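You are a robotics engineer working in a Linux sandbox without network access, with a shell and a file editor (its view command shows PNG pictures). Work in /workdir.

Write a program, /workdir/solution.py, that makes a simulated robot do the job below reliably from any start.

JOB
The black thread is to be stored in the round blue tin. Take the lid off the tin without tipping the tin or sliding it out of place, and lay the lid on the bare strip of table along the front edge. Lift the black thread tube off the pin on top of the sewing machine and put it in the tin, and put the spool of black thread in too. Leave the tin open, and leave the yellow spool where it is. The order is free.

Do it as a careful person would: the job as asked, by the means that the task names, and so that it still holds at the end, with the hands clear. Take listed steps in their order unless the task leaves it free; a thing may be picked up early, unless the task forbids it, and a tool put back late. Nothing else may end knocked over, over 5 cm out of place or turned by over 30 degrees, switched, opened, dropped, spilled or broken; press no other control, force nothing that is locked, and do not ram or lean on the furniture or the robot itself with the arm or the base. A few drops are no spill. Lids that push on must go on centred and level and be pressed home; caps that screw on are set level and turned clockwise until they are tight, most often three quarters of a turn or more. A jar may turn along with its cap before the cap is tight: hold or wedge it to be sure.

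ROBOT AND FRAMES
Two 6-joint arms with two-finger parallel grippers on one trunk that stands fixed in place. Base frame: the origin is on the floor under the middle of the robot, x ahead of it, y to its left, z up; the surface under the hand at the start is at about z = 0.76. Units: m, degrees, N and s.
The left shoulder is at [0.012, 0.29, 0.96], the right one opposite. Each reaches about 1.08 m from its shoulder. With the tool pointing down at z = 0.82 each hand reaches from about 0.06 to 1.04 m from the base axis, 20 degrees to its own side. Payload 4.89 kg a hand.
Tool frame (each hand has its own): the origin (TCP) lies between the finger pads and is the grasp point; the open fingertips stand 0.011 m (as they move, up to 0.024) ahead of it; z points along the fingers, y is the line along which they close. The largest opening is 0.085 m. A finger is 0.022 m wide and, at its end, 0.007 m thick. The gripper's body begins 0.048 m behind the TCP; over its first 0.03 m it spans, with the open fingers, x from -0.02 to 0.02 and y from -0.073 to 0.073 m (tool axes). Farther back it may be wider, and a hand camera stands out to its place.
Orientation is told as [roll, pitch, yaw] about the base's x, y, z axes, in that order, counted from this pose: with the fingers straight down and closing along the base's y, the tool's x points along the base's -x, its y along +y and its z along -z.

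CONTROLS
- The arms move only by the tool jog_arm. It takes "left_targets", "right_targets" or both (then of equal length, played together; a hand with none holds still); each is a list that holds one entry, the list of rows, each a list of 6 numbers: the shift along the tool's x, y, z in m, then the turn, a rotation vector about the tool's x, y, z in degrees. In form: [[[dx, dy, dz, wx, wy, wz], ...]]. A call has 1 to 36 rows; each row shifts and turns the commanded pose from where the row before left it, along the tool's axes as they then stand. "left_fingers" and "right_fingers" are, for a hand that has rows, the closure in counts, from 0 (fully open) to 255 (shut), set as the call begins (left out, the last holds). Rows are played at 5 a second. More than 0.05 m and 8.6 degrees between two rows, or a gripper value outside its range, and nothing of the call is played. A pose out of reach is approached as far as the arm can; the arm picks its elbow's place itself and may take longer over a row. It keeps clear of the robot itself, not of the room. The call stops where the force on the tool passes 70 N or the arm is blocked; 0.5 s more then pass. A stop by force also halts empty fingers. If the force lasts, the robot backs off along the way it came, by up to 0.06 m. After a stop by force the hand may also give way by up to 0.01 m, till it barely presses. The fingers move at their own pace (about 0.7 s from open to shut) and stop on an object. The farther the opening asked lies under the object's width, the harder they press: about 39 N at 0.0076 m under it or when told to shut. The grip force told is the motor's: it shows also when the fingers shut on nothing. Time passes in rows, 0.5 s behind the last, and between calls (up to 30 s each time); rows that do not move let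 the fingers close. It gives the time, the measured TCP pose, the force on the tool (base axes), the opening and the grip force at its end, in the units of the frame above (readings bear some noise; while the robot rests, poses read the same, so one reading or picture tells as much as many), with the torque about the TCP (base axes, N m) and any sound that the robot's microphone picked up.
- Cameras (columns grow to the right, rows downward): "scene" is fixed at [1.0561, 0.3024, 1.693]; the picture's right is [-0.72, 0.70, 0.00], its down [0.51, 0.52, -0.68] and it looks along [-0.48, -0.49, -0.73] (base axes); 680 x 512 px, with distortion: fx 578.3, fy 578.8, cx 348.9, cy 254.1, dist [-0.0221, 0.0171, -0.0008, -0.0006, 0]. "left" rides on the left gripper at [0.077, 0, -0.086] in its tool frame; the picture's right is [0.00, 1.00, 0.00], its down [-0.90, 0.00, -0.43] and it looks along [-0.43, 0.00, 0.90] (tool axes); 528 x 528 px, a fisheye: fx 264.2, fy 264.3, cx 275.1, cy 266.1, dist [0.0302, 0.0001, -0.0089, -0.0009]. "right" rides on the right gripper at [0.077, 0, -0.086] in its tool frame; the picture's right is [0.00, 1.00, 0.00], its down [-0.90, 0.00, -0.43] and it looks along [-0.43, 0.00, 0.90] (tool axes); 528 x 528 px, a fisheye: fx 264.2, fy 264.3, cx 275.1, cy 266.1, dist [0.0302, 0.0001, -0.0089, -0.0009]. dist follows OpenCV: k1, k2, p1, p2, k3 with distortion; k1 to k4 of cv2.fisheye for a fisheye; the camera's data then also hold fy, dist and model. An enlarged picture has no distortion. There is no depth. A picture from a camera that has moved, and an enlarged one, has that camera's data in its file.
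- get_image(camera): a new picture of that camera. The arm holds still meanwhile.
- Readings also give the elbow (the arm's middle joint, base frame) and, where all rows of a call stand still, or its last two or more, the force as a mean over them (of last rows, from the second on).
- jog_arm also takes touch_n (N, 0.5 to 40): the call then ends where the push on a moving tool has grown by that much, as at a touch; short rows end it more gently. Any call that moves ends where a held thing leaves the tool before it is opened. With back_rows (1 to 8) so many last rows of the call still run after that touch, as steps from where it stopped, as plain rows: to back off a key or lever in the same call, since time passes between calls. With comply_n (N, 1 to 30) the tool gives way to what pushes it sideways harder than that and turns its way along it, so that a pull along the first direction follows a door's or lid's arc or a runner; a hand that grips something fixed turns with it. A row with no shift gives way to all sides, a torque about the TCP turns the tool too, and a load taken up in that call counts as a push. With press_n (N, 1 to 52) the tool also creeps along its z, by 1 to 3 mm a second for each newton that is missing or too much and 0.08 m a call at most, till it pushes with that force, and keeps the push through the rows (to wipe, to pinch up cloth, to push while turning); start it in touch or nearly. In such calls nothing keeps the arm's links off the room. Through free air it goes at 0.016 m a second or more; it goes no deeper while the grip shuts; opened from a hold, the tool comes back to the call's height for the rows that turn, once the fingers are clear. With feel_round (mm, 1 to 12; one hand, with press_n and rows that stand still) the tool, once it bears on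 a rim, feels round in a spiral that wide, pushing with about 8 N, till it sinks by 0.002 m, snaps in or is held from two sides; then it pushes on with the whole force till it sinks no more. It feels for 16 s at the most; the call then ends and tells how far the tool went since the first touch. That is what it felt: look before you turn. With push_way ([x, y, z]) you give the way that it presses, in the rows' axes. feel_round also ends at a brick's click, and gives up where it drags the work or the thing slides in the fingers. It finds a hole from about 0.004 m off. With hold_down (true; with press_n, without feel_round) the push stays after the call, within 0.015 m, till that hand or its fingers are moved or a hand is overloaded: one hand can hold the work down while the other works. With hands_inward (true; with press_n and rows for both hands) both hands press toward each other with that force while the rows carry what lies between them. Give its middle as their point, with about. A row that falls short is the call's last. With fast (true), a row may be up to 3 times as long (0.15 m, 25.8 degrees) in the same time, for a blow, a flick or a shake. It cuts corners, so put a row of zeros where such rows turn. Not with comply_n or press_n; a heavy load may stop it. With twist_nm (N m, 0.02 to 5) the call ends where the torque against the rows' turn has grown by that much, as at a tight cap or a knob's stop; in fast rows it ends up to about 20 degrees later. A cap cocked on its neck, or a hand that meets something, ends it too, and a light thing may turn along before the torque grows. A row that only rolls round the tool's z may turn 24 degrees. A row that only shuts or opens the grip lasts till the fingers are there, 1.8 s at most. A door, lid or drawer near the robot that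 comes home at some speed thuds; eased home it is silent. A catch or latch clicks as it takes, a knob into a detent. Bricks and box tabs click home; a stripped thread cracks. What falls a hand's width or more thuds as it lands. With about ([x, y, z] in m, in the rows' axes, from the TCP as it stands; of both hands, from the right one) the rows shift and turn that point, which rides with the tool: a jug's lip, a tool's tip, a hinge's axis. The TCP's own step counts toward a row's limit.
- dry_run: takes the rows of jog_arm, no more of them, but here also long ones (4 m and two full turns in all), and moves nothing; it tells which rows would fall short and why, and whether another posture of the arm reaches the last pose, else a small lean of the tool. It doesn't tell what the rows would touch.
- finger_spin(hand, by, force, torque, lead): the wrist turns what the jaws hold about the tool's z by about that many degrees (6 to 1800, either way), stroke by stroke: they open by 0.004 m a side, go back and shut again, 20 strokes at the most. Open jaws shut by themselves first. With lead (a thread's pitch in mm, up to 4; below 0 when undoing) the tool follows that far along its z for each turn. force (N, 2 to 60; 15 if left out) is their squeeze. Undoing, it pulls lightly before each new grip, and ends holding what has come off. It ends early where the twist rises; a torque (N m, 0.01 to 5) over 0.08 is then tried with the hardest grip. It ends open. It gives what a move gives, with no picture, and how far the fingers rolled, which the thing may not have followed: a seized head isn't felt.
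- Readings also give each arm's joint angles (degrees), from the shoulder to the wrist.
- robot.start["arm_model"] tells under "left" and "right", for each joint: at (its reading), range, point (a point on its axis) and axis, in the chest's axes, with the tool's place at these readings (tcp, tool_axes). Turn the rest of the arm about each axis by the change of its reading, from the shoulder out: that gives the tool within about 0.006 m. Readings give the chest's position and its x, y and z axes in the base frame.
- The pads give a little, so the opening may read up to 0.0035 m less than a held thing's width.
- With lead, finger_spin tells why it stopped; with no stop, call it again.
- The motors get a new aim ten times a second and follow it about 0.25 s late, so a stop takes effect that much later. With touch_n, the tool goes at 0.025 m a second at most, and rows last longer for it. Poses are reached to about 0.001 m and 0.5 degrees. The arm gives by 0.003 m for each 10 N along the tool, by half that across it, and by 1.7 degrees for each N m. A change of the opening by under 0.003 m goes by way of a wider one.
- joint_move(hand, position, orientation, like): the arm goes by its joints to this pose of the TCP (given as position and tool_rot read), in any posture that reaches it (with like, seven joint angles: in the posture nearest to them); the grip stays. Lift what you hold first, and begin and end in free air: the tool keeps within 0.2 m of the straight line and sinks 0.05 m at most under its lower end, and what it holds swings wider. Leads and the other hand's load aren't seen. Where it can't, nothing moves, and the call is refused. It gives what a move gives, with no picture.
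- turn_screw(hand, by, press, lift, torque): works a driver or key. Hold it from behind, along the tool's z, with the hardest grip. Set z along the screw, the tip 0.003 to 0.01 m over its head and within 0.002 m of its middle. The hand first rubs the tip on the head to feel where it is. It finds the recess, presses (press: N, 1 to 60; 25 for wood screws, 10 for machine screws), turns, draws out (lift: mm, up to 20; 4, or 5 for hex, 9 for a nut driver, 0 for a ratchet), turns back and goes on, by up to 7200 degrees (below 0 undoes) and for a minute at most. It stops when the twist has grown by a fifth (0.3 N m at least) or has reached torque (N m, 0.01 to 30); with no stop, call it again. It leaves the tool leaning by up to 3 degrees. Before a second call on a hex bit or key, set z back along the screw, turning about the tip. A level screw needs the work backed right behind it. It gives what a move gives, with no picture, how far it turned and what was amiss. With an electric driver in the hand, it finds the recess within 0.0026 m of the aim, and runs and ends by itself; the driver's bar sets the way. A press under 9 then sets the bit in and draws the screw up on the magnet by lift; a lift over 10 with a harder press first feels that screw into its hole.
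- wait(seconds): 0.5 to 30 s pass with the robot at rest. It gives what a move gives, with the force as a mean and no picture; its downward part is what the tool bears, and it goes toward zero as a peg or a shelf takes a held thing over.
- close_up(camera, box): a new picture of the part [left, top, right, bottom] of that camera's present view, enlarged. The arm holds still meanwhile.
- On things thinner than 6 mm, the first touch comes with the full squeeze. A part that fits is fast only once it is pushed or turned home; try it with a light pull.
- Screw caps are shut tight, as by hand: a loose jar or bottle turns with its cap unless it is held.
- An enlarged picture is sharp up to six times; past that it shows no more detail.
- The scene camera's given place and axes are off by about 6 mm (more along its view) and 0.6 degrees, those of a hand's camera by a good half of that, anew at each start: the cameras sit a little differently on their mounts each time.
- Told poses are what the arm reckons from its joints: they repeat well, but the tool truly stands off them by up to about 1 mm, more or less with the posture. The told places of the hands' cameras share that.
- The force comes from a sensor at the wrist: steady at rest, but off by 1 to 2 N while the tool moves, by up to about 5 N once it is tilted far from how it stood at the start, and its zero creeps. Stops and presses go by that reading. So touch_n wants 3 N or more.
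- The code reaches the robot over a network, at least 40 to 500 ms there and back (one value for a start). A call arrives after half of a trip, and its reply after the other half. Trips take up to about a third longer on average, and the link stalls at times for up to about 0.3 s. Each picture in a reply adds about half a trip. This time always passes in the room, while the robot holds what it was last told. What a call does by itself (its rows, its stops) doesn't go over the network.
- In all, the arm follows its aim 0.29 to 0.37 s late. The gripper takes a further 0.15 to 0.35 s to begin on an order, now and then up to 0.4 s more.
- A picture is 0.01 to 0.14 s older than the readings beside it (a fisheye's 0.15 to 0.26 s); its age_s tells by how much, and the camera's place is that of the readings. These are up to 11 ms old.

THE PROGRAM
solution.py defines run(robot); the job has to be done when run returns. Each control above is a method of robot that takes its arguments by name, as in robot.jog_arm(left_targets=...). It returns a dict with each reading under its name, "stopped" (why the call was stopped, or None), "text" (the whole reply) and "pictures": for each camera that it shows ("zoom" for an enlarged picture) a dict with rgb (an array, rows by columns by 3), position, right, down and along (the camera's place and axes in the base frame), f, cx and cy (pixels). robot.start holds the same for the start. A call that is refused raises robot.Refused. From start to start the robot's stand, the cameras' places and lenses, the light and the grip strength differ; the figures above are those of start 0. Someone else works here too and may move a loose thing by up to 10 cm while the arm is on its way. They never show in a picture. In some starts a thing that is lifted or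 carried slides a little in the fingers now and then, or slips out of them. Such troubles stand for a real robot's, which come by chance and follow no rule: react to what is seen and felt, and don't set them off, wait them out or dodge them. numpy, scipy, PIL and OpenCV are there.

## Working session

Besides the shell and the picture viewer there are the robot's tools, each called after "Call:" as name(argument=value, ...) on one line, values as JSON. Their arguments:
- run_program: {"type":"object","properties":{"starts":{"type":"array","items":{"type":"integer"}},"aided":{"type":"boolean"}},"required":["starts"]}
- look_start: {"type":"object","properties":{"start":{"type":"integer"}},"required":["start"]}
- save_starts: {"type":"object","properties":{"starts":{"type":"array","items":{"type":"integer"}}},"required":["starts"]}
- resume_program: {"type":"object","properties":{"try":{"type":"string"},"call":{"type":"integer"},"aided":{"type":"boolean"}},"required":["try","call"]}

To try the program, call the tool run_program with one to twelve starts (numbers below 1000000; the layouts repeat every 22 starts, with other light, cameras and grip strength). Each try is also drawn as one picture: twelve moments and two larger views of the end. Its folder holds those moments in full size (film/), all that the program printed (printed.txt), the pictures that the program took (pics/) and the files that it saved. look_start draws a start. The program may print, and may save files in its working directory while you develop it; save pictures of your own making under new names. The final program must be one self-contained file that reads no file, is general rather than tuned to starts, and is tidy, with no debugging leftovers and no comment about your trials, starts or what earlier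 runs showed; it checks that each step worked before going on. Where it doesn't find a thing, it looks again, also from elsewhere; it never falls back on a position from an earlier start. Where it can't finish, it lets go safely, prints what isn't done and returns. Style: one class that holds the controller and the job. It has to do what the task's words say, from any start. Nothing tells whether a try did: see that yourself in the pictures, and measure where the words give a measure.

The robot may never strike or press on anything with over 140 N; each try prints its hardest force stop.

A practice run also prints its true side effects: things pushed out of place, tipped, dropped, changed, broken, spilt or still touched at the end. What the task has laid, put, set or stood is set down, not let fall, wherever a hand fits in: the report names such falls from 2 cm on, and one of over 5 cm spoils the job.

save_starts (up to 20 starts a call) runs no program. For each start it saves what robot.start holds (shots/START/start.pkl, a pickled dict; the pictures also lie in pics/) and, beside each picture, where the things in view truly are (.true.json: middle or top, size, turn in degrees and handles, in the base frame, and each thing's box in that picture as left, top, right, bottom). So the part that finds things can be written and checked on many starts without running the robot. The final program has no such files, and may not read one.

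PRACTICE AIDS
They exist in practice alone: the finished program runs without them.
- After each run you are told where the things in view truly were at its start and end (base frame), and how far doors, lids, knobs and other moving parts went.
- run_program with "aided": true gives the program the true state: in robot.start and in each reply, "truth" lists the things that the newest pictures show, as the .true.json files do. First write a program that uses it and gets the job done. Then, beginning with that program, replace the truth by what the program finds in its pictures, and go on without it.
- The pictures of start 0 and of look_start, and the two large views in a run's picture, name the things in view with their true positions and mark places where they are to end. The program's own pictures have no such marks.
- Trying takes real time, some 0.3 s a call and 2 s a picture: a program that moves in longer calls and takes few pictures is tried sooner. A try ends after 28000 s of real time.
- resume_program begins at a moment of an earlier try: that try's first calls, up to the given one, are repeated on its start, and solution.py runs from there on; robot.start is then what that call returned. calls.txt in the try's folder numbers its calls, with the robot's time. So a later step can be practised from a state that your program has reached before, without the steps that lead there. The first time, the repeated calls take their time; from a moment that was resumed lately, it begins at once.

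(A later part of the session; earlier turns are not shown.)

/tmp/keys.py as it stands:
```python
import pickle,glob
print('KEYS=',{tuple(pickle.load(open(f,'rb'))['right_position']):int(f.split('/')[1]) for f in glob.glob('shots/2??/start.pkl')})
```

```bash
cd /workdir && wc dev/main.py && sed -n 1,380p dev/main.py
```

```text
  741  4193 35574 dev/main.py
"""Store the black thread in the round blue tin.

The right hand does the work and sees with its own camera; the left hand stands aside.
It lays the lid on the bare front strip, then sets the thread tube and the black spool into the tin.
Everything is looked at again just before it is gripped, and once more after it has been let go.
"""
from functools import partial

import cv2
import numpy as np
from scipy import ndimage, optimize
from scipy.spatial.transform import Rotation

UP = np.array([0.0, 0.0, 1.0])
TABLE = 0.76
ATTEMPTS = 3

# The hand.
CAMERA = np.array([0.077, 0.0, -0.086])  # in the tool frame
FULL_OPENING = 0.0853
FINGERTIPS = 0.024  # ahead of the TCP when nearly shut
HAND_ROW = 0.19  # the hand shows in its own camera from this far (radians) below the picture's middle
TOUCH = 4.0
MAX_ROWS = 36
TRAVEL = TABLE + 0.16  # TCP height at which the hand and its load clear the tin
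LEFT_ASIDE = np.array([0.35, 0.55, 1.15])
LOOKOUTS = np.array([(x, y, TABLE + 0.36) for x in (0.4, 0.62) for y in (-0.55, -0.35, -0.15, 0.05, 0.22)])

# Round things, told by the circle of their upper edge; the skirt hangs below that circle.
LID = dict(name="lid", width=0.021, radius=0.0994, skirt=0.0145)  # the width is the knob's
TIN = dict(radius=0.098, skirt=0.0)
TIN_HEIGHT = 0.085
TIN_FLOOR = TABLE + 0.004
LID_HEIGHT = 0.034
LID_WEIGHT = 1.6
KNOB_GRIP = 0.029  # TCP over the lid's upper edge with the shut fingertips just clear of the lid
RIM_SPOKES = 120

# Reels of thread, as stacks of cylinders: (from, to along the axis, radius, is it black).
# A black patch is taken for a reel if the two overlap by more than match.
TUBE = dict(name="thread tube", width=0.013, length=0.056, stands=False, match=0.8,
            parts=[(-0.028, -0.025, 0.005, 0), (-0.025, 0.025, 0.0064, 1), (0.025, 0.028, 0.005, 0)])
SPOOL = dict(name="black spool", width=0.028, length=0.043, stands=True, match=0.66,
             parts=[(-0.0215, -0.016, 0.014, 0), (-0.016, 0.016, 0.012, 1), (0.016, 0.0215, 0.014, 0)])

# The map of the room on which top views are drawn.
CELL = 0.004
GRID = np.stack(np.meshgrid(np.arange(0.2, 1.25, CELL), np.arange(-0.9, 0.8, CELL), indexing="ij"), -1)


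# ---------------------------------------------------------------- geometry

def unit(vectors):
    return vectors / np.linalg.norm(vectors, axis=-1, keepdims=True)


def at(place, height):
    """The point over a place, or the points over an array of places, at that height."""
    place = np.asarray(place, float)[..., :2]
    return np.concatenate([place, np.full(place.shape[:-1] + (1,), height)], -1)


def apart(one, other):
    """Distance in the plane of the table."""
    return np.linalg.norm(np.asarray(one)[..., :2] - np.asarray(other)[..., :2], axis=-1)


def first_found(results):
    return next((result for result in results if result is not None), None)


def tool_axes(yaw=0.0, lean=0.0):
    """Fingers down, swung forward by lean and then turned about the vertical by yaw (degrees)."""
    return Rotation.from_euler("yz", [-lean, yaw], degrees=True).as_matrix() @ np.diag([-1.0, 1.0, -1.0])


def spokes(axis, count):
    """Unit vectors all round an axis."""
    first = unit(np.cross(axis, [1.0, 0.0, 0.0] if abs(axis[0]) < 0.8 else [0.0, 1.0, 0.0]))
    angles = np.linspace(0, 2 * np.pi, count, endpoint=False)[:, None]
    return np.cos(angles) * first + np.sin(angles) * np.cross(axis, first)


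# ---------------------------------------------------------------- the fisheye camera

def view_of(picture):
    """A hand camera's picture as the camera's data and a few colour layers."""
    rgb = cv2.GaussianBlur(picture["rgb"].astype(np.float32), (0, 0), 0.7)
    red, green, blue = rgb.transpose(2, 0, 1)
    total = red + green + blue + 20
    return dict(position=np.array(picture["position"]),
                axes=np.column_stack([picture[key] for key in ("right", "down", "along")]),
                focal=np.array([picture["f"], picture["fy"]]),
                middle=np.array([picture["cx"], picture["cy"]]),
                lens=np.append(picture["dist"][::-1], 1.0),
                blue=(blue - red) / total,
                yellow=(green - blue) / total,
                light=2 * rgb.max(2) - rgb.min(2))


def remounted(view, mount):
    """The view with the camera shifted and turned on its mount."""
    return dict(view, position=view["position"] + view["axes"] @ mount[:3],
                axes=view["axes"] @ Rotation.from_rotvec(mount[3:]).as_matrix())


def project(view, points):
    local = (points - view["position"]) @ view["axes"]
    side = np.hypot(local[..., 0], local[..., 1]) + 1e-12
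    angle = np.arctan2(side, local[..., 2])
    bent = angle * np.polyval(view["lens"], np.minimum(angle, 1.5) ** 2)
    return local[..., :2] * (bent / side)[..., None] * view["focal"] + view["middle"]


def rays(view, pixels):
    flat = (np.asarray(pixels) - view["middle"]) / view["focal"]
    angle = bent = np.linalg.norm(flat, axis=-1, keepdims=True) + 1e-12
    for _ in range(5):
        angle = bent / np.polyval(view["lens"], angle ** 2)
    return np.concatenate([flat / bent * np.sin(angle), np.cos(angle)], -1) @ view["axes"].T


def on_plane(view, pixels, point, normal=UP):
    ways = rays(view, pixels)
    return view["position"] + ways * ((point - view["position"]) @ normal / (ways @ normal))[..., None]


def sample(view, layer, points):
    """A colour layer's values where a two-dimensional array of points shows in the view."""
    pixels = project(view, points).astype(np.float32)
    return cv2.remap(view[layer], pixels[..., 0], pixels[..., 1], cv2.INTER_LINEAR)


def top_view(view, layer, height):
    return sample(view, layer, at(GRID, height))


# ---------------------------------------------------------------- finding the lid and the tin

def best_disc(mask, radius):
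    """Where on the map a disc of that radius stands out best: (contrast, place)."""
    reach = int((radius + 0.02) / CELL)
    distance = np.hypot(*np.mgrid[-reach:reach + 1, -reach:reach + 1]) * CELL
    inside, around = distance < radius, (distance >= radius) & (distance < radius + 0.02)
    contrast = cv2.filter2D(mask.astype(np.float32), -1, inside / inside.sum() - around / around.sum())
    return contrast.max(), GRID[np.unravel_index(contrast.argmax(), contrast.shape)]


def spot_lid(view, heights):
    """The rough centre of the lid, a blue disc at one of these heights, or None."""
    found = [best_disc(top_view(view, "blue", height) > 0.1, LID["radius"]) + (height,) for height in heights]
    contrast, place, height = max(found, key=lambda disc: disc[0])
    return at(place, height) if contrast > 0.55 else None


def spot_tin(view):
    """The rough centre of the open tin's rim, a grey disc, or None."""
    blue = top_view(view, "blue", TABLE + TIN_HEIGHT)
    contrast, place = best_disc((blue > -0.11) & (blue < 0.15), TIN["radius"])
    return at(place, TABLE + TIN_HEIGHT) if contrast > 0.45 else None


def rim_pixels(view, shape, centre, axis, span):
    """Pixels of the edges that lie within span of a round thing's expected outline."""
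    out = spokes(axis, RIM_SPOKES)
    rim = centre + out * shape["radius"]
    skirt_shows = np.sum((view["position"] - rim) * out, 1) > 0
    rim -= np.outer(skirt_shows, axis * shape["skirt"])
    steps = np.arange(-span, span, 0.0004)
    points = rim[:, None] + out[:, None] * steps[:, None]
    fall = -ndimage.gaussian_filter1d(sample(view, "blue", points), 3, axis=1, order=1, mode="nearest")
    best = fall.argmax(1)
    sharp = (fall.max(1) > 0.013) & (best > 2) & (best < len(steps) - 3)
    return project(view, points[np.arange(RIM_SPOKES), best][sharp])


def rim_errors(view, pixels, shape, centre, axis):
    """How far outside the round thing's outline these pixels' rays pass."""
    levels = (centre, centre - axis * shape["skirt"])
    gaps = [np.linalg.norm(on_plane(view, pixels, level, axis) - level, axis=-1) for level in levels]
    return np.minimum(*gaps) - shape["radius"]


def rim_shows(views, shape, centre, axis):
    """Whether every view has edges along a good part of the outline."""
    errors = [rim_errors(view, rim_pixels(view, shape, centre, axis, 0.005), shape, centre, axis) for view in views]
    return min(np.sum(np.abs(error) < 0.0015) for error in errors) > 0.35 * RIM_SPOKES


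def fit_rim(views, shape, centre, axis=UP, freedoms=2):
    """Fit x and y (2 freedoms), also z (3) or also the tilt (5): (centre, axis), or None."""
    def posed(change):
        change = np.pad(change, (0, 5 - freedoms))
        return centre + change[:3], unit(axis + np.append(change[3:], 0) / shape["radius"])

    def errors(change):
        return np.concatenate([rim_errors(view, edge, shape, *posed(change)) for view, edge in zip(views, edges)]
                              + [0.02 * change])

    for span in (0.025, 0.015, 0.008, 0.005):
        edges = [rim_pixels(view, shape, centre, axis, span) for view in views]
        fit = optimize.least_squares(errors, np.zeros(freedoms), loss="cauchy", f_scale=span / 10, x_scale=0.001)
        centre, axis = posed(fit.x)
    return (centre, axis) if rim_shows(views, shape, centre, axis) else None


def fit_mount(views, centres):
    """How the camera sits on its mount, from the closed lid seen from several sides: (mount, lid's centre)."""
    def errors(guess):
        lid = at(guess[6:], centres[0][2])
        gaps = [rim_errors(remounted(view, guess[:6]), edge, LID, lid, UP) for view, edge in zip(views, edges)]
        return np.concatenate(gaps + [guess[:3] * 0.1, guess[3:6] * 0.08])

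    edges = [rim_pixels(view, LID, centre, UP, 0.015) for view, centre in zip(views, centres)]
    guess = np.append(np.zeros(6), np.mean(centres, 0)[:2])
    for scale in (0.003, 0.0004):
        guess = optimize.least_squares(errors, guess, loss="cauchy", f_scale=scale, x_scale=0.001).x
    return guess[:6], at(guess[6:], centres[0][2])


# ---------------------------------------------------------------- finding the rest

def bare_table(view):
    """The map's cells where the view shows plain wood, like most of what is warm in colour."""
    near = apart(GRID, view["position"]) < 1.4 * (view["position"][2] - TABLE)
    warmth, yellow = -top_view(view, "blue", TABLE), top_view(view, "yellow", TABLE)
    wood = near & (warmth > 0.6 * np.percentile(warmth[near], 85))
    return wood & (np.abs(yellow - np.median(yellow[wood])) < 0.09)


def lid_places(bare, tin, margin):
    """Places on the map where the lid would lie along the table's front edge, that far from everything else."""
    room = ndimage.distance_transform_edt(ndimage.median_filter(bare, 3) & (apart(GRID, tin) > TIN["radius"])) * CELL
    fronts = np.where(room > 0.02, GRID[..., 0], np.inf).min(0) - 0.02
    edge = np.median(fronts[np.isfinite(fronts)])
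    return GRID[(room > LID["radius"] + margin) & (GRID[..., 0] < edge + LID["radius"] + 0.05 - margin)]


def spot_yellow(view, near):
    """The rough place of the yellow spool if it stands close to another place, or None."""
    close = apart(GRID, near) < 0.12
    yellow = top_view(view, "yellow", TABLE + SPOOL["length"] / 2)[close]
    thread = yellow > np.percentile(yellow, 70) + 0.09
    return np.median(GRID[close][thread], 0) if thread.sum() > 5 else None


def floor_only(view, tin):
    """The view with all but the tin's floor blanked, so that its dark wall doesn't run into the thread."""
    outline = project(view, at(tin, TIN_FLOOR) + spokes(UP, 60) * (TIN["radius"] - 0.006))
    floor = cv2.fillPoly(np.zeros(view["light"].shape, np.uint8), [np.int32(outline)], 1) > 0
    return dict(view, light=np.where(floor, view["light"], np.median(view["light"][floor])))


def black_patches(view, wanted):
    """Compact patches much darker than what is round them: (corner, blackness in a window, centroid, area)."""
    light, patches = view["light"], []
    hand_row = view["middle"][1] + HAND_ROW * view["focal"][1]
    for level in np.geomspace(20, 260, 13):
        count, labels, stats, centroids = cv2.connectedComponentsWithStats((light < level).astype(np.uint8))
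        for label in range(1, count):
            left, top, width, height, area = stats[label]
            if area < 40 or max(width, height) > 130 or min(left, top) < 6:
                continue
            if centroids[label][1] > hand_row or not wanted(centroids[label], area):
                continue
            window = np.s_[top - 6:top + height + 6, left - 6:left + width + 6]
            away = ndimage.distance_transform_edt(labels[window] != label)
            inner, outer = np.median(light[window][away == 0]), np.median(light[window][(away > 2) & (away < 5)])
            if outer > 1.8 * inner and 0.2 < (level - inner) / (outer - inner) < 0.65:
                blackness = np.clip(1.5 - 2 * (light[window] - inner) / (outer - inner), 0, 1) * (away < 2)
                patches.append((np.array([left - 6, top - 6]), blackness, centroids[label], area))
    return patches


def overlap(view, patch, reel, centre, axis):
    """How well the thread of a reel in that pose covers a black patch, from 0 to 1."""
    corner, blackness = patch[:2]
    fine, pad = 3, 8
    blackness = np.pad(blackness, pad)
    canvas = np.zeros(np.multiply(blackness.shape, fine), np.uint8)
    ring, eye = spokes(axis, 16), (view["position"] - centre) @ axis
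    for low, high, radius, black in sorted(reel["parts"], key=lambda part: -max(part[0] - eye, eye - part[1])):
        pixels = project(view, centre + np.vstack([axis * low + ring * radius, axis * high + ring * radius]))
        hull = cv2.convexHull(np.int32(((pixels - corner + pad + 0.5) * fine - 0.5) * 16))
        cv2.fillConvexPoly(canvas, hull, 255 * black, cv2.LINE_8, 4)
    drawn = cv2.resize(canvas, blackness.shape[::-1], interpolation=cv2.INTER_AREA) / 255
    return np.minimum(drawn, blackness).sum() / np.maximum(drawn, blackness).sum()


def match_reel(view, patch, reel, posed, steps):
    """Vary a pose, posed(change), till it covers the patch best: (overlap, centre, axis)."""
    def cost(change):
        return -overlap(view, patch, reel, *posed(change * steps))

    simplex = np.vstack([np.zeros(len(steps)), np.eye(len(steps))])
    fit = optimize.minimize(cost, simplex[0], method="Nelder-Mead",
                            options=dict(initial_simplex=simplex, xatol=0.03, fatol=0.003, maxfev=120))
    return (-fit.fun, *posed(fit.x * steps))


def resting_matches(view, patch, reel):
    """The reel matched to a patch as lying, and as standing if it can stand."""
    corner, blackness, centroid, _ = patch
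    lying = on_plane(view, centroid, UP * (TABLE + reel["width"] / 2))
    outline = on_plane(view, np.argwhere(blackness > 0.5)[:, ::-1] + corner, lying)[:, :2]
    along = np.linalg.eigh(np.cov(outline.T))[1][:, 1]
    matches = []
    for heading in np.arctan2(along[1], along[0]) + np.radians([0, 60, 120] if reel["stands"] else [0]):
        matches.append(match_reel(view, patch, reel, lambda change: (
            lying + at(change, 0), at([np.cos(heading + change[2]), np.sin(heading + change[2])], 0)),
            np.array([0.002, 0.002, 0.25])))
    if reel["stands"]:
        standing = on_plane(view, centroid, UP * (TABLE + reel["length"] / 2))
        standing += unit(at(standing - view["position"], 0)) * reel["width"] / 3
        matches.append(match_reel(view, patch, reel, lambda change: (standing + at(change, 0), UP), np.full(2, 0.003)))
    return matches


def spot_resting(view, reel, near, radius):
    """The reel as it rests on the table or in the tin, within radius of a place: (centre, axis), or None."""
    def wanted(pixel, area):
        point = on_plane(view, pixel, UP * TABLE)
        size = area * (np.linalg.norm(point - view["position"]) / view["focal"][0]) ** 2
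        return (rays(view, pixel)[2] < -0.5 and apart(point, near) < radius
                and 0.08 < size / (reel["width"] * reel["length"]) < 1.6)

    matches = [match for patch in black_patches(view, wanted) for match in resting_matches(view, patch, reel)]
    score, centre, axis = max(matches, key=lambda match: match[0], default=(0, None, None))
    return (centre, axis) if score > reel["match"] else None


def spot_on_pin(view, near, radius):
    """The centre of the tube as it stands high above the table, within radius of a point, or None."""
    def by_size(pixel, area):
        low, high, thread_radius, _ = TUBE["parts"][1]
        distance = view["focal"][0] * np.sqrt((high - low) * 2 * thread_radius / area)
        return view["position"] + rays(view, pixel) * distance

    def wanted(point):
        return np.linalg.norm(point - near) < radius and point[2] > TABLE + 0.12

    matches = []
    for patch in black_patches(view, lambda pixel, area: wanted(by_size(pixel, area))):
        point, way = by_size(*patch[2:]), rays(view, patch[2])
        frame = np.vstack([spokes(way, 4)[:2], way])
        matches.append(match_reel(view, patch, TUBE, lambda change: (point + change @ frame, UP),
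                                  np.array([0.001, 0.001, 0.008])))
    score, centre, _ = max(matches, key=lambda match: match[0], default=(0, None, None))
    return centre if score > TUBE["match"] and wanted(centre) else None


# ---------------------------------------------------------------- choosing a grip

def hand_outline(opening):
    """Points on the fingers, their links, the gripper's body and the camera, in the tool frame."""
    half = opening / 2
    levels = [(-0.011, 0.011, half + 0.008, 0.022), (-0.013, 0.013, half + 0.016, -0.012),
              (-0.02, 0.02, half + 0.032, -0.035), (-0.02, 0.02, max(half + 0.032, 0.065), -0.055),
              (-0.04, 0.04, 0.065, -0.08), (0.055, 0.1, 0.025, -0.062)]
    return np.array([(x, y, z) for back, front, side, z in levels
                     for x in np.linspace(back, front, 3) for y in np.linspace(-side, side, 9)])


def choose_grip(reel, centre, axis, obstacles):
    """The grip from above with most room from upright cylinders (place, radius, top): (pose, width)."""
    stands = axis[2] > 0.5
    heading = np.degrees(np.arctan2(axis[1], axis[0]))
    grips = []
    for yaw in np.arange(-135, 136, 15) if stands else heading + np.arange(-270, 271, 90):
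        axes = tool_axes(yaw)
        endwise = abs(axes[:, 1] @ axis) > 0.5
        width = reel["length" if endwise else "width"]
        for slide in (0, -0.007, 0.007) if abs(yaw) <= 135 else ():
            position = at(centre, TABLE + FINGERTIPS + (0.006 if stands else 0.0015)) + axes[:, 0] * slide
            points = position + hand_outline(width + 0.024) @ axes.T
            room = min(np.maximum(apart(points, place) - radius, points[:, 2] - top).min()
                       for place, radius, top in obstacles)
            merit = min(room, 0.012) - 0.00003 * abs(yaw) - 0.006 * endwise - 0.5 * abs(slide)
            grips.append((merit, position, axes, width))
    return max(grips, key=lambda grip: grip[0])[1:]
```

```bash
cd /workdir && sed -n 380,800p dev/main.py; echo ------; cat dev/trace.py; echo -----; cat dev/inject.py; cat /tmp/ed.py; cat dev/brief.py
```

```text
    return max(grips, key=lambda grip: grip[0])[1:]


# ---------------------------------------------------------------- the controller and the job

class ThreadStower:
    """Steps that go wrong raise RuntimeError; they are then begun anew, with a fresh look."""

    def __init__(self, robot):
        self.robot = robot
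        self.state = robot.start
        self.mount = None
        self.bare = np.zeros(GRID.shape[:2], bool)
        self.tin = None  # the centre of its rim
        self.held = None
        self.last_at = {}  # where each thing was last seen or held
        self.handled = set()

    # Moving.

    def pose(self, hand="right"):
        turn = Rotation.from_euler("xyz", self.state[hand + "_tool_rot"], degrees=True)
        return np.array(self.state[hand + "_position"]), turn.as_matrix() @ tool_axes()

    def play(self, rows, hand="right", **options):
        """Play rows and watch the load; tells why they were stopped, if they were."""
        for first in range(0, len(rows), MAX_ROWS):
            self.state = self.robot.jog_arm(**{hand + "_targets": [rows[first:first + MAX_ROWS]]}, **options)
            if self.held:
                name = self.held["name"]
                self.last_at[name] = self.pose()[0]
                if self.state["right_opening"] < self.held["width"] / 2:
                    self.held = None
                    raise RuntimeError(f"the {name} slipped out of the fingers")
            if self.state["stopped"]:
                break
        return self.state["stopped"]

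    def rows_to(self, position, axes, step, eased, hand="right"):
        """Rows along the straight line to a pose, none longer than step."""
        start, start_axes = self.pose(hand)
        turn = np.zeros(3) if axes is None else Rotation.from_matrix(start_axes.T @ axes).as_rotvec()
        count = max(np.linalg.norm(position - start) / step, np.degrees(np.linalg.norm(turn)) / 8)
        shares = np.linspace(0, 1, int(count * (np.pi / 2 if eased else 1)) + 2)
        if eased:
            shares = np.append(np.sin(shares * np.pi / 2) ** 2, 1)
        return [np.append((position - start) @ start_axes @ Rotation.from_rotvec(turn * done).as_matrix() * share,
                          np.degrees(turn) * share).tolist() for done, share in zip(shares, np.diff(shares))]

    def move(self, position, axes=None, step=0.04, hand="right"):
        """Go to a pose through free air."""
        stopped = self.play(self.rows_to(position, axes, step, True, hand), hand)
        if stopped or np.linalg.norm(self.pose(hand)[0] - position) > 0.008:
            raise RuntimeError(stopped or "a pose is out of reach")

    def feel(self, position, axes=None, step=0.004):
        """Go slowly toward a pose till something is touched; tells how far short of it the tool is."""
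        self.play(self.rows_to(position, axes, step, False), touch_n=TOUCH)
        return np.linalg.norm(self.pose()[0] - position)

    def set_down(self, position, axes):
        """Lower the load till it rests at about that pose, and let go; tells whether it got there.

        A first touch may be only the edge of a tilted load, so the hand feels on till it sinks no more.
        """
        below = position - UP * 0.008
        short = self.feel(below, axes)
        if short > 0.045:
            return False
        for _ in range(6):
            before, short = short, self.feel(below, axes, step=0.002)
            if before - short < 0.001:
                break
        if short > 0.025:
            return False
        self.release()
        return True

    def rise(self, height, step=0.03):
        position = self.pose()[0]
        if position[2] < height:
            self.move(at(position, height), step=step)

    def open_to(self, opening):
        self.held = None
        self.play([[0.0] * 6], right_fingers=int(np.clip(255 * (1 - opening / FULL_OPENING), 0, 255)))

    def grip(self, thing, width):
        self.open_to(0)
        if abs(self.state["right_opening"] - width + 0.001) > 0.004:
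            self.open_to(width + 0.024)
            raise RuntimeError(f"the fingers didn't close on the {thing['name']}")
        self.held = thing

    def release(self):
        self.open_to(self.state["right_opening"] + 0.018)

    def weigh(self):
        self.state = self.robot.wait(seconds=0.6)
        return -self.state["right_mean force"][2]

    def let_go(self):
        """Set down whatever the fingers still hold, and raise the hand."""
        holding, self.held = self.held, None
        self.play([[0.0] * 6] * 3)
        if holding and self.state["right_opening"] > holding["width"] / 2:
            self.feel(at(self.pose()[0], TABLE + FINGERTIPS))
            self.release()
        position = self.pose()[0]
        self.play(self.rows_to(at(position, max(position[2] + 0.07, TRAVEL)), None, 0.02, True))

    # Looking.

    def look(self, camera=None, axes=tool_axes()):
        """A view from where the camera is, or from a place that it goes to first."""
        if camera is not None:
            self.move(camera - axes @ CAMERA, axes)
        view = view_of(self.robot.get_image(camera="right")["pictures"]["right"])
        return view if self.mount is None else remounted(view, self.mount)

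    def survey(self, near):
        """Views of the table: from over a place, then from one lookout after another."""
        yield self.look(np.clip(at(near, 0), LOOKOUTS.min(0), LOOKOUTS.max(0)))
        for lookout in LOOKOUTS[np.argsort(apart(LOOKOUTS, near))]:
            yield self.look(lookout)

    def calibrate(self):
        """Find the closed tin, and learn from three views of its lid how the camera sits on its mount."""
        heights = [TABLE + TIN_HEIGHT + 0.0005]
        lid = first_found(spot_lid(view, heights) for view in self.survey(self.pose()[0]))
        if lid is None:
            raise RuntimeError("the tin is not to be seen")
        views = [self.look(at(lid, TABLE + height), tool_axes(yaw))
                 for height, yaw in ((0.36, 70), (0.32, 0), (0.3, -70))]
        centres = [spot_lid(view, heights) for view in views]
        if any(centre is None for centre in centres):
            raise RuntimeError("the tin is no longer where it was")
        mount, lid = fit_mount(views, centres)
        views = [remounted(view, mount) for view in views]
        if np.linalg.norm(mount[:3]) > 0.015 or not rim_shows(views, LID, lid, UP):
            raise RuntimeError("the views of the tin don't agree")
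        self.mount, self.tin, self.last_at["lid"] = mount, at(lid, TABLE + TIN_HEIGHT), lid
        self.bare = np.any([bare_table(view) for view in views], 0)

    def find_lid(self):
        """The lid on the tin, on the table or leaning: the centre of its upper edge and its axis."""
        heights = TABLE + np.linspace(LID["skirt"], TIN_HEIGHT, 3)
        for view in self.survey(self.last_at["lid"]):
            rough = spot_lid(view, heights)
            if rough is None:
                continue
            views = [self.look(at(rough + [-0.03, side, 0], TABLE + 0.33)) for side in (0.08, -0.08)]
            lid = first_found(fit_rim(views, LID, on_plane(views[0], project(views[0], rough), UP * height), freedoms=5)
                              for height in sorted(heights, key=lambda height: abs(height - rough[2])))
            if lid and lid[1][2] > np.cos(np.radians(3)):
                lid = fit_rim(views, LID, lid[0], freedoms=3)
            if lid:
                self.last_at["lid"] = lid[0]
                return lid
        raise RuntimeError("the lid is not to be seen")

    def find_tin(self):
        for view in self.survey(self.tin):
            rough = spot_tin(view)
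            if rough is None:
                continue
            if apart(rough, view["position"]) > 0.04:
                view = self.look(at(rough, TABLE + 0.33))
            rim = fit_rim([view], TIN, rough)
            if rim:
                self.tin = rim[0]
                return
        raise RuntimeError("the open tin is not to be seen")

    def find_on_pin(self):
        """The tube's centre if it stands on the sewing machine, else None."""
        ahead = at(self.tin + [0.4, 0, 0], TABLE + 0.2)
        for side, height in ((0, 0.29), (-0.15, 0.32), (0.15, 0.32)):
            far = spot_on_pin(self.look(at(self.tin + [0.08, side, 0], TABLE + height), tool_axes(lean=65)), ahead, 0.3)
            if far is not None:
                near = first_found(spot_on_pin(self.look(far + [-0.2, 0, above], tool_axes(lean=75)), far, 0.05)
                                   for above in (0.055, 0.08))
                if near is not None:
                    return near
        return None

    def find_on_table(self, reel):
        """The reel's centre and axis as it rests outside the tin."""
        for view in self.survey(self.last_at.get(reel["name"], self.tin)):
            found = spot_resting(view, reel, view["position"], 0.35)
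            if found and apart(found[0], self.tin) > TIN["radius"]:
                return found
        raise RuntimeError(f"the {reel['name']} is not to be seen")

    # The lid.

    def choose_lid_place(self):
        """A place on the bare strip, beside the tin if there is room."""
        wish = self.tin - [0, 0.26, 0]
        for view in self.survey(wish):
            self.bare |= bare_table(view)
            places = lid_places(self.bare, self.tin, 0.015)
            if len(places):
                return places[apart(places, places[apart(places, wish).argmin()]) < 0.04].mean(0)
        raise RuntimeError("there is no room for the lid")

    def lay_lid(self):
        self.handled.discard("lid")
        centre, axis = self.find_lid()
        if axis[2] == 1 and abs(centre[2] - self.tin[2]) < 0.005:
            self.tin = at(centre, self.tin[2])
        place = self.choose_lid_place()
        axes = Rotation.from_rotvec(np.cross(UP, axis)).as_matrix() @ tool_axes()
        self.open_to(0.05)
        self.move(at(centre, TRAVEL + 0.03), axes)
        self.move(centre + axis * (KNOB_GRIP + 0.05), axes)
        seen = fit_rim([self.look()], LID, centre, axis)
        if not seen or apart(seen[0], centre) > 0.01:
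            raise RuntimeError("the lid is no longer where it was")
        knob = seen[0] + axis * KNOB_GRIP
        self.move(knob + axis * 0.04, axes)
        short = self.feel(knob, axes)
        if short > 0.008:
            raise RuntimeError("something is in the way over the lid")
        empty = self.weigh()
        self.grip(LID, LID["width"])
        self.rise(knob[2] + 0.012, step=0.003)
        if self.weigh() - empty > LID_WEIGHT + 1.5:
            raise RuntimeError("the tin comes up with the lid")
        self.rise(TRAVEL + 0.1 * np.linalg.norm(axis[:2]), step=0.02)
        self.move(at(place, TRAVEL), tool_axes(), step=0.03)
        down = at(place, TABLE + LID["skirt"] + KNOB_GRIP)
        self.move(down + UP * 0.04, tool_axes(), step=0.025)
        if not self.set_down(down, tool_axes()):
            raise RuntimeError("the lid came down on something")
        self.handled.add("lid")
        self.rise(TRAVEL)

    def lid_is_laid(self):
        if "lid" not in self.handled:
            return False
        centre, axis = self.find_lid()
        flat = axis[2] == 1 and centre[2] < TABLE + LID["skirt"] + 0.007
        return flat and np.any(apart(lid_places(self.bare, self.tin, 0), centre) < CELL)

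    # The thread.

    def take_from_pin(self, tube):
        axes = tool_axes(lean=75)
        position = tube + UP * 0.006 - axes[:, 2] * 0.008
        self.open_to(0.05)
        self.move(position - axes[:, 2] * 0.05, axes, step=0.025)
        if self.feel(position, axes) > 0.004:
            raise RuntimeError("something is in the way of the thread tube")
        self.grip(TUBE, TUBE["width"])
        self.move(position + UP * (TUBE["length"] + 0.008), axes, step=0.012)
        self.move(self.pose()[0] - [0.15, 0, 0], axes)

    def take_from_table(self, reel):
        obstacles = [(self.tin, TIN["radius"], self.tin[2]), (self.last_at["lid"], LID["radius"], TABLE + LID_HEIGHT)]
        position, axes, width = choose_grip(reel, *self.find_on_table(reel), obstacles)
        for _ in range(4):
            self.rise(TRAVEL)
            self.open_to(width + 0.024)
            self.move(at(position, TRAVEL), axes)
            self.feel(position + UP * 0.055, axes)
            view = self.look()
            seen, yellow = spot_resting(view, reel, position, 0.12), spot_yellow(view, position)
            if not seen:
                raise RuntimeError(f"the {reel['name']} is no longer where it was")
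            if yellow is not None:
                obstacles.append((yellow, SPOOL["width"] / 2 + 0.005, TABLE + SPOOL["length"]))
            self.last_at[reel["name"]] = seen[0]
            position, axes, width = choose_grip(reel, *seen, obstacles)
            here, here_axes = self.pose()
            if apart(position, here) < 0.008 and axes[:, 0] @ here_axes[:, 0] > 0.95:
                break
        else:
            raise RuntimeError(f"the {reel['name']} doesn't stay put")
        self.open_to(width + 0.024)
        self.move(position + UP * 0.05, axes)
        if self.feel(position, axes) > 0.004:
            raise RuntimeError(f"something is in the way of the {reel['name']}")
        self.grip(reel, width)
        self.rise(TRAVEL, step=0.02)

    def set_in_tin(self, reel):
        """Set the held reel on the tin's floor, off centre and away from what is there already."""
        inside = [place for name, place in self.last_at.items()
                  if name != reel["name"] and apart(place, self.tin) < TIN["radius"]]
        axes = max((tool_axes(yaw) for yaw in range(-90, 91, 30)), key=lambda axes: sum(
            apart(self.tin - axes[:, 0] * 0.035, place) for place in inside))
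        for _ in range(4):
            spot = self.tin - axes[:, 0] * 0.035
            self.move(at(spot, TRAVEL), axes, step=0.03)
            rim = fit_rim([self.look()], TIN, self.tin)
            in_place = rim and apart(rim[0], self.tin) < 0.006
            done = in_place and self.set_down(at(spot, TIN_FLOOR + FINGERTIPS + 0.002), axes)
            self.rise(TRAVEL, step=0.02)
            if done:
                return
            self.find_tin()
        raise RuntimeError(f"the {reel['name']} can't be got into the tin")

    def store(self, reel):
        self.handled.add(reel["name"])
        self.find_tin()
        tube = self.find_on_pin() if reel is TUBE else None
        if tube is None:
            self.take_from_table(reel)
        else:
            self.take_from_pin(tube)
        self.set_in_tin(reel)

    def is_stored(self, reel):
        if reel["name"] not in self.handled:
            return False
        self.find_tin()
        for shift in ([-0.075, 0, 0], [0, -0.075, 0], [0.075, 0, 0], [0, 0.075, 0]):
            view = floor_only(self.look(at(self.tin + shift, TRAVEL - CAMERA[2])), self.tin)
            found = spot_resting(view, reel, self.tin, TIN["radius"] + 0.01)
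            if found:
                self.last_at[reel["name"]] = found[0]
                return True
        return False

    # The job.

    def attempt(self, action):
        """The action's result, or None after letting go if it went wrong."""
        try:
            return action()
        except (RuntimeError, self.robot.Refused) as trouble:
            print(f"Trouble: {trouble}.")
            self.let_go()
            return None

    def achieve(self, step, is_done):
        for _ in range(ATTEMPTS):
            if self.attempt(is_done):
                return True
            self.attempt(step)
        return bool(self.attempt(is_done))

    def run(self):
        steps = {"lay the lid on the front strip": (self.lay_lid, self.lid_is_laid)}
        for reel in (TUBE, SPOOL):
            steps[f"put the {reel['name']} in the tin"] = (partial(self.store, reel), partial(self.is_stored, reel))
        self.attempt(partial(self.move, LEFT_ASIDE, hand="left"))
        undone = list(steps)
        if self.achieve(self.calibrate, lambda: self.tin is not None):
            for _ in range(2):  # the second round finds what has come undone, and does it again
                undone = [name for name, step in steps.items() if not self.achieve(*step)]
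        self.attempt(partial(self.rise, TABLE + 0.3))
        for name in undone:
            print(f"Not done: {name}.")
        if not undone:
            print("Done: the lid lies on the front strip, and the tube and the black spool are in the open tin.")


def run(robot):
    ThreadStower(robot).run()
------


# ======== dev tracing (not part of the final program) ========
import builtins as _b, time as _time
_log=open('log.txt','w')
def _L(*a): _b.print(*a,file=_log,flush=True)
def _fmt(x):
    if isinstance(x,np.ndarray): return np.round(x,4).tolist() if x.size<=6 else f'<{x.shape}>'
    if isinstance(x,(tuple,list)): return [_fmt(i) for i in x][:4]
    if isinstance(x,dict): return x.get('name','<dict>')
    if isinstance(x,(float,np.floating)): return round(float(x),4)
    return x
_scores=[]
_mr=match_reel
def match_reel(*a):
    r=_mr(*a); _scores.append((round(r[0],2),np.round(r[1],3).tolist(),int(r[2][2]))); return r
def _wrapf(name):
    f=globals()[name]
    def g(*a,**k):
        _scores.clear(); t=_time.process_time(); r=f(*a,**k)
        extra=''
        if _scores:
            sc=sorted(_scores,reverse=True); other=[s for s in sc if apart(s[1],sc[0][1])>.02][:1]
            extra=f'best {sc[0]} other {other}'
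        _L('     ',name,[_fmt(x) for x in a if isinstance(x,dict) and 'name' in x],'->',_fmt(r),extra,f'{_time.process_time()-t:.1f}s'); return r
    globals()[name]=g
for _n in 'spot_lid spot_tin fit_rim fit_mount spot_yellow spot_resting spot_on_pin choose_grip'.split(): _wrapf(_n)
def _wrapm(name):
    f=getattr(ThreadStower,name)
    def g(self,*a,**k):
        _L(f'== {name}',[_fmt(x) for x in a]); r=f(self,*a,**k); _L(f'== {name} ->',_fmt(r)); return r
    setattr(ThreadStower,name,g)
for _n in 'calibrate find_lid find_tin find_on_pin find_on_table choose_lid_place lay_lid lid_is_laid take_from_pin take_from_table set_in_tin is_stored let_go weigh'.split(): _wrapm(_n)
def print(*a):
    _b.print(*a); _L('PRINT',*a)
class _Robot:
    def __init__(s,r): s.r=r; s.start=r.start; s.Refused=r.Refused; s.n=0; s.hook=None
    def __getattr__(s,name):
        def call(**k):
            if s.hook: s.hook(s,name,k)
            rep=getattr(s.r,name)(**k); s.n+=1; s.last=rep
            if name=='get_image':
                tr=[(t['name'][-5:],t['centre'],t['tilt']) for t in rep.get('truth',[]) if t['name'] in ('lid','trimmings tin','thread tube','thread spool')]
                _L(f'  #{s.n} pic',tr)
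            else:
                heard=rep['text'].split('heard')[1][:20].strip() if 'heard' in rep['text'] else ''
                _L(f"  #{s.n} t={rep.get('t')} {name[:4]} {rep['right_position']} {rep['right_tool_rot']} F={rep['right_contact_force']} o={rep['right_opening']}",'touch' if 'touch_n' in k else '',heard,('STOP '+rep['stopped'][:110]) if rep['stopped'] else '')
            return rep
        return call
def run(robot):
    r=_Robot(robot); job=ThreadStower(r)
    if 'inject' in globals(): inject(r,job)
    job.run()
-----

import os as _os, re as _re
# start number -> (thing, index of jog call after the grip, share of its rows played before the drop)
PLAN={200:('thread tube',0,.95),201:('thread tube',1,.5),202:('thread tube',2,.3),203:('thread tube',2,.55),
      204:('black spool',0,.9),205:('black spool',1,.42),206:('lid',2,.38),207:('lid',2,.5)}
def inject(r,job):
    m=_re.search(r'start(\d+)',_os.getcwd()); _L('cwd',_os.getcwd())
    key=int(m.group(1)) if m else None
    if key is None:
        key=KEYS.get(tuple(r.start['right_position']))
    plan=PLAN.get(key); st=dict(n=0,done=plan is None)
    def hook(s,name,k):
        if st['done'] or name!='jog_arm' or not job.held or job.held['name']!=plan[0]: return
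        if st['n']==plan[1]:
            rows=k['right_targets'][0]; cut=max(1,int(len(rows)*plan[2]))
            s.r.jog_arm(right_targets=[rows[:cut]])
            rep=s.r.jog_arm(right_targets=[[[0]*6]],right_fingers=int(255*(1-(job.held['width']+.012)/.0853)))
            _L('DROP at',rep['right_position'],rep['right_tool_rot'])
            k['right_targets']=[[[0]*6]*3]; k['right_fingers']=255; k.pop('touch_n',None); st['done']=True
        st['n']+=1
    r.hook=hook
KEYS={}
def edit(pairs,f='/workdir/dev/main.py'):
    s=open(f).read()
    for a,b in pairs:
        if isinstance(a,tuple):
            i=s.index(a[0]); j=s.index(a[1],i); s=s[:i]+b+s[j:]
        else:
            assert s.count(a)==1,(s.count(a),a); s=s.replace(a,b)
    open(f,'w').write(s)
import sys,re,glob
for d in sorted(glob.glob(f'runs/{sys.argv[1]}_*')):
    try: L=open(d+'/log.txt').read().replace('np.float64','')
    except Exception: continue
    sc=re.findall(r"spot_(resting|on_pin) \[(?:'\w+ (\w+)')?\] -> (None|\[).*?(?:best \(\(([\d.]+)|\d\.\ds)",L)
    print(d[5:],' '.join((b or 'pin')[:3]+(':' if c!='None' else '!')+s[1:] for a,b,c,s in sc),'| pin',re.findall(r'find_on_pin -> (.*)',L)[:1],'| w',re.findall(r'weigh -> (.*)',L)[:2],'| rimNone',len(re.findall(r'fit_rim.*-> None',L)),'| touch',[m for m in re.findall(r'jog_ \[.*?, .*?, (.*?)\].*STOP',L)])
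    for l in L.split('\n'):
        if 'Trouble' in l or 'Not done' in l or 'thud' in l: print('    ',l[:200])
```

```bash
cd /workdir && ls runs | tail -30 && python dev/brief.py 011 | cut -c1-600 && cat dev/keys.py | head -5 && ls shots/204 shots/204/pics && cat shots/204/pics/*scene*.true.json | head -150
```

```text
005_start7
005_start8
006_start10
006_start11
006_start12
006_start24
006_start25
006_start26
006_start35
006_start9
007_start0
007_start1
008_start0
008_start1
009_start100
009_start101
009_start102
009_start103
009_start104
009_start105
009_start106
009_start107
011_start200
011_start201
011_start202
011_start203
011_start204
011_start205
011_start206
011_start207
011_start200 pin:.97 pin:.97 tub!.22 tub! tub! tub! pin:.96 pin:.96 tub! tub:.92 spo:.88 spo:.92 spo:.85 tub!.43 tub:.91 spo:.86 | pin ['[0.9377, -0.1177, 0.9632]'] | w ['-0.35', '1.5'] | rimNone 0 | touch ['0.8084', '0.8084', '0.7901', '0.7901', '0.7925', '0.7923']
     PRINT Trouble: the thread tube slipped out of the fingers.
011_start201 pin:.97 pin:.97 tub! tub! tub! tub! pin!.69 pin!.67 pin!.54 tub!.54 tub!.53 tub!.76 tub! tub!.2 tub! tub! tub! pin!.78 pin!.66 pin!.53 tub!.53 tub!.53 tub! tub! tub!.2 tub! tub! tub! spo:.89 spo:.94 spo:.89 tub!.36 tub!.36 tub!.54 tub!.51 pin!.78 pin!.75 pin!.52 tub! tub!.72 tub!.46 tub!.42 tub!.36 tub!.28 tub!.55 tub!.49 pin:.8 pin!.38 pin! pin!.67 pin!.52 tub!.77 tub:.86 tub:.9 tub:.84 spo:.89 | pin ['[0.9867, -0.1179, 0.963]'] | w ['-0.15', '1.54'] | rimNone 0 | touch ['0.8034', '0.8034', '0.7939', '0.7939', '0.7894', '0.7894']
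     PRINT Trouble: the thread tube slipped out of the fingers.
     PRINT Trouble: a pose is out of reach.
     PRINT Trouble: a pose is out of reach.
     PRINT Trouble: a pose is out of reach.
011_start202 pin:.96 pin:.97 tub! tub! tub! tub! pin!.69 pin!.67 pin!.51 tub!.76 tub!.78 tub:.84 tub:.89 tub:.9 spo:.89 spo:.91 spo:.83 tub:.89 spo:.83 | pin ['[0.8881, -0.1179, 0.964]'] | w ['-0.06', '1.94'] | rimNone 0 | touch ['0.8031', '0.803', '0.7884', '0.7886', '0.7927', '0.7927']
     PRINT Trouble: the thread tube slipped out of the fingers.
011_start203 pin:.96 pin:.97 tub!.23 tub! tub! tub! pin:.82 pin! pin! pin!.75 pin!.52 tub:.83 tub:.91 tub:.83 spo:.86 spo:.92 spo:.82 tub:.84 spo:.83 | pin ['[0.9383, -0.1176, 0.9639]'] | w ['0.07', '1.6'] | rimNone 0 | touch ['0.8029', '0.8029', '0.789', '0.789', '0.7925', '0.7924']
     PRINT Trouble: the thread tube slipped out of the fingers.
011_start204 pin:.92 pin:.96 tub! tub:.94 spo:.87 spo:.93 spo! spo!.45 spo!.55 spo! spo:.79 spo!.43 spo!.48 spo!.55 spo! spo! spo! spo! spo!.47 spo!.55 spo! tub! tub:.84 spo! spo!.47 spo!.54 spo! spo! spo! spo! spo!.48 spo!.55 spo! spo! spo! spo! spo!.47 spo!.55 spo! spo! spo! spo! spo!.47 spo!.55 spo! | pin ['[0.9919, -0.1186, 0.9628]'] | w ['-1.28', '1.84'] | rimNone 0 | touch ['0.8752', '0.8031', '0.8031', '0.7883', '0.7883']
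     PRINT Trouble: the tin comes up with the lid.
     PRINT Trouble: the black spool slipped out of the fingers.
     PRINT Trouble: a pose is out of reach.
     PRINT Trouble: a pose is out of reach.
     PRINT Trouble: a pose is out of reach.
     PRINT Trouble: a pose is out of reach.
     PRINT Trouble: a pose is out of reach.
     PRINT Not done: put the black spool in the tin.
011_start205 pin:.98 pin:.97 tub! tub:.91 spo:.9 spo:.94 spo!.45 spo!.49 spo!.56 spo! spo! spo! spo:.79 spo:.92 spo:.95 spo:.85 tub:.8 spo:.85 | pin ['[0.885, -0.1195, 0.9638]'] | w ['-0.3', '1.43'] | rimNone 0 | touch ['0.804', '0.8039', '0.792', '0.7919', '0.794', '0.794']
     PRINT Trouble: the black spool slipped out of the fingers.
011_start206 pin:.95 pin:.95 tub!.23 tub:.94 spo:.88 spo:.93 spo:.78 tub!.39 tub:.96 spo:.85 | pin ['[0.9411, -0.1183, 0.9631]'] | w ['-0.09', '1.07'] | rimNone 0 | touch ['0.8026', '0.8025', '0.7881', '0.7881', '0.7923', '0.7923']
     PRINT Trouble: the lid slipped out of the fingers.
011_start207 pin:.96 pin:.97 tub:.82 spo:.86 spo:.93 spo:.83 tub:.81 spo:.86 | pin ['[0.9862, -0.1181, 0.9612]'] | w ['-0.48', '0.6'] | rimNone 0 | touch ['0.8037', '0.8036', '0.7875', '0.7875', '0.7948', '0.7948']
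     PRINT Trouble: the lid slipped out of the fingers.
KEYS= {(0.5074, -0.3629, 1.1851): 212, (0.4495, -0.3343, 1.2038): 202, (0.4793, -0.2905, 1.2332): 204, (0.4831, -0.2851, 1.26): 207, (0.5744, -0.3235, 1.1969): 213, (0.4916, -0.2694, 1.1735): 210, (0.5704, -0.4092, 1.1863): 203, (0.4538, -0.3287, 1.2108): 211, (0.498, -0.2576, 1.2052): 201, (0.4741, -0.3005, 1.2391): 205, (0.5012, -0.2507, 1.2244): 200, (0.5779, -0.298, 1.1668): 215, (0.471, -0.3037, 1.2304): 208, (0.4769, -0.2951, 1.1891): 209, (0.5415, -0.2693, 1.1599): 206, (0.4957, -0.2622, 1.2286): 214}
shots/204:
pics
start.pkl

shots/204/pics:
000_left.json
000_left.png
000_left.true.json
000_right.json
000_right.png
000_right.true.json
000_scene.json
000_scene.png
000_scene.true.json
{"time_s": 0.0, "things": [{"name": "trimmings tin", "centre": [0.555, -0.14, 0.802], "size": [0.196, 0.196, 0.085], "yaw": -90.0, "tilt": 0, "foot_top_z": [0.76, 0.845], "box": [336, 347, 443, 404]}, {"name": "thread tube", "centre": [0.989, -0.118, 0.965], "size": [0.014, 0.014, 0.056], "yaw": -90.0, "tilt": 0, "foot_top_z": [0.937, 0.993], "box": [183, 213, 194, 239]}, {"name": "thread spool", "centre": [0.575, 0.11, 0.781], "size": [0.028, 0.028, 0.043], "yaw": -90.0, "tilt": 0, "foot_top_z": [0.76, 0.803], "box": [299, 435, 318, 468]}, {"name": "lid", "centre": [0.555, -0.14, 0.848], "size": [0.202, 0.202, 0.034], "yaw": -90.0, "tilt": 0, "foot_top_z": [0.831, 0.865], "handles": [[0.555, -0.14, 0.86]], "box": [334, 299, 446, 376]}]}
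```

```bash
cd /workdir && ls runs/011_start204 runs/011_start204/pics | head -100; sed 's/np.float64//g' runs/011_start204/log.txt | sed -n 1,200p | cut -c1-210 | grep -n -A60 "DROP" | head -120
```

```text
runs/011_start204:
calls.txt
film
film.png
log.txt
pics
printed.txt
solution.py

runs/011_start204/pics:
000_left.json
000_left.png
000_right.json
000_right.png
000_scene.json
000_scene.png
004_right.json
004_right.png
006_right.json
006_right.png
009_right.json
009_right.png
011_right.json
011_right.png
014_right.json
014_right.png
016_right.json
016_right.png
018_right.json
018_right.png
021_right.json
021_right.png
026_right.json
026_right.png
041_right.json
041_right.png
043_right.json
043_right.png
046_right.json
046_right.png
048_right.json
048_right.png
053_right.json
053_right.png
073_right.json
073_right.png
075_right.json
075_right.png
077_right.json
077_right.png
080_right.json
080_right.png
082_right.json
082_right.png
085_right.json
085_right.png
095_right.json
095_right.png
103_right.json
103_right.png
105_right.json
105_right.png
107_right.json
107_right.png
109_right.json
109_right.png
112_right.json
112_right.png
117_right.json
117_right.png
130_right.json
130_right.png
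132_right.json
132_right.png
134_right.json
134_right.png
136_right.json
136_right.png
138_right.json
138_right.png
141_right.json
141_right.png
143_right.json
143_right.png
150_right.json
150_right.png
152_right.json
152_right.png
154_right.json
154_right.png
156_right.json
156_right.png
158_right.json
158_right.png
161_right.json
161_right.png
163_right.json
163_right.png
165_right.json
165_right.png
185:DROP at [0.575, 0.1094, 0.9173] [-0.1, 0.2, 0.1]
186-  #99 t=179.0 jog_ [0.575, 0.1094, 0.9173] [-0.1, 0.2, 0.1] F=[-0.7, -0.3, 0.2] o=0.0   
187-PRINT Trouble: the black spool slipped out of the fingers.
188-== let_go []
189-  #100 t=180.3 jog_ [0.575, 0.1094, 0.9173] [-0.1, 0.2, 0.1] F=[-0.6, -0.4, -0.1] o=0.0   
190-  #101 t=182.4 jog_ [0.5752, 0.1097, 0.9878] [-0.1, 0.2, 0.1] F=[-0.3, -0.1, 0.3] o=0.0   
191-== let_go -> None
192-== is_stored ['black spool']
193-== find_tin []
194-  #102 t=185.5 jog_ [0.632, -0.1423, 1.034] [-0.1, 0.2, 0.1] F=[-1.2, 0.0, 0.9] o=0.0   
195-  #103 pic [('s tin', [0.555, -0.141, 0.802], 0), (' tube', [0.556, -0.173, 0.77], 90), ('spool', [0.574, 0.109, 0.781], 0), ('lid', [0.554, -0.406, 0.777], 0)]
196-      spot_tin [] -> [0.56, -0.144, 0.845]  0.0s
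197-      fit_rim [] -> [[0.556, -0.1419, 0.845], [0.0, 0.0, 1.0]]  0.0s
198-== find_tin -> None
199-  #104 t=187.8 jog_ [0.5589, -0.1417, 0.9194] [0.1, -0.3, -0.4] F=[-0.4, -0.4, 0.1] o=0.0   
200-  #105 pic [('s tin', [0.555, -0.141, 0.802], 0), (' tube', [0.556, -0.173, 0.77], 90), ('spool', [0.574, 0.109, 0.781], 0), ('lid', [0.554, -0.406, 0.777], 0), ('spool', [0.535, 0.23, 0.781], 0)]
```

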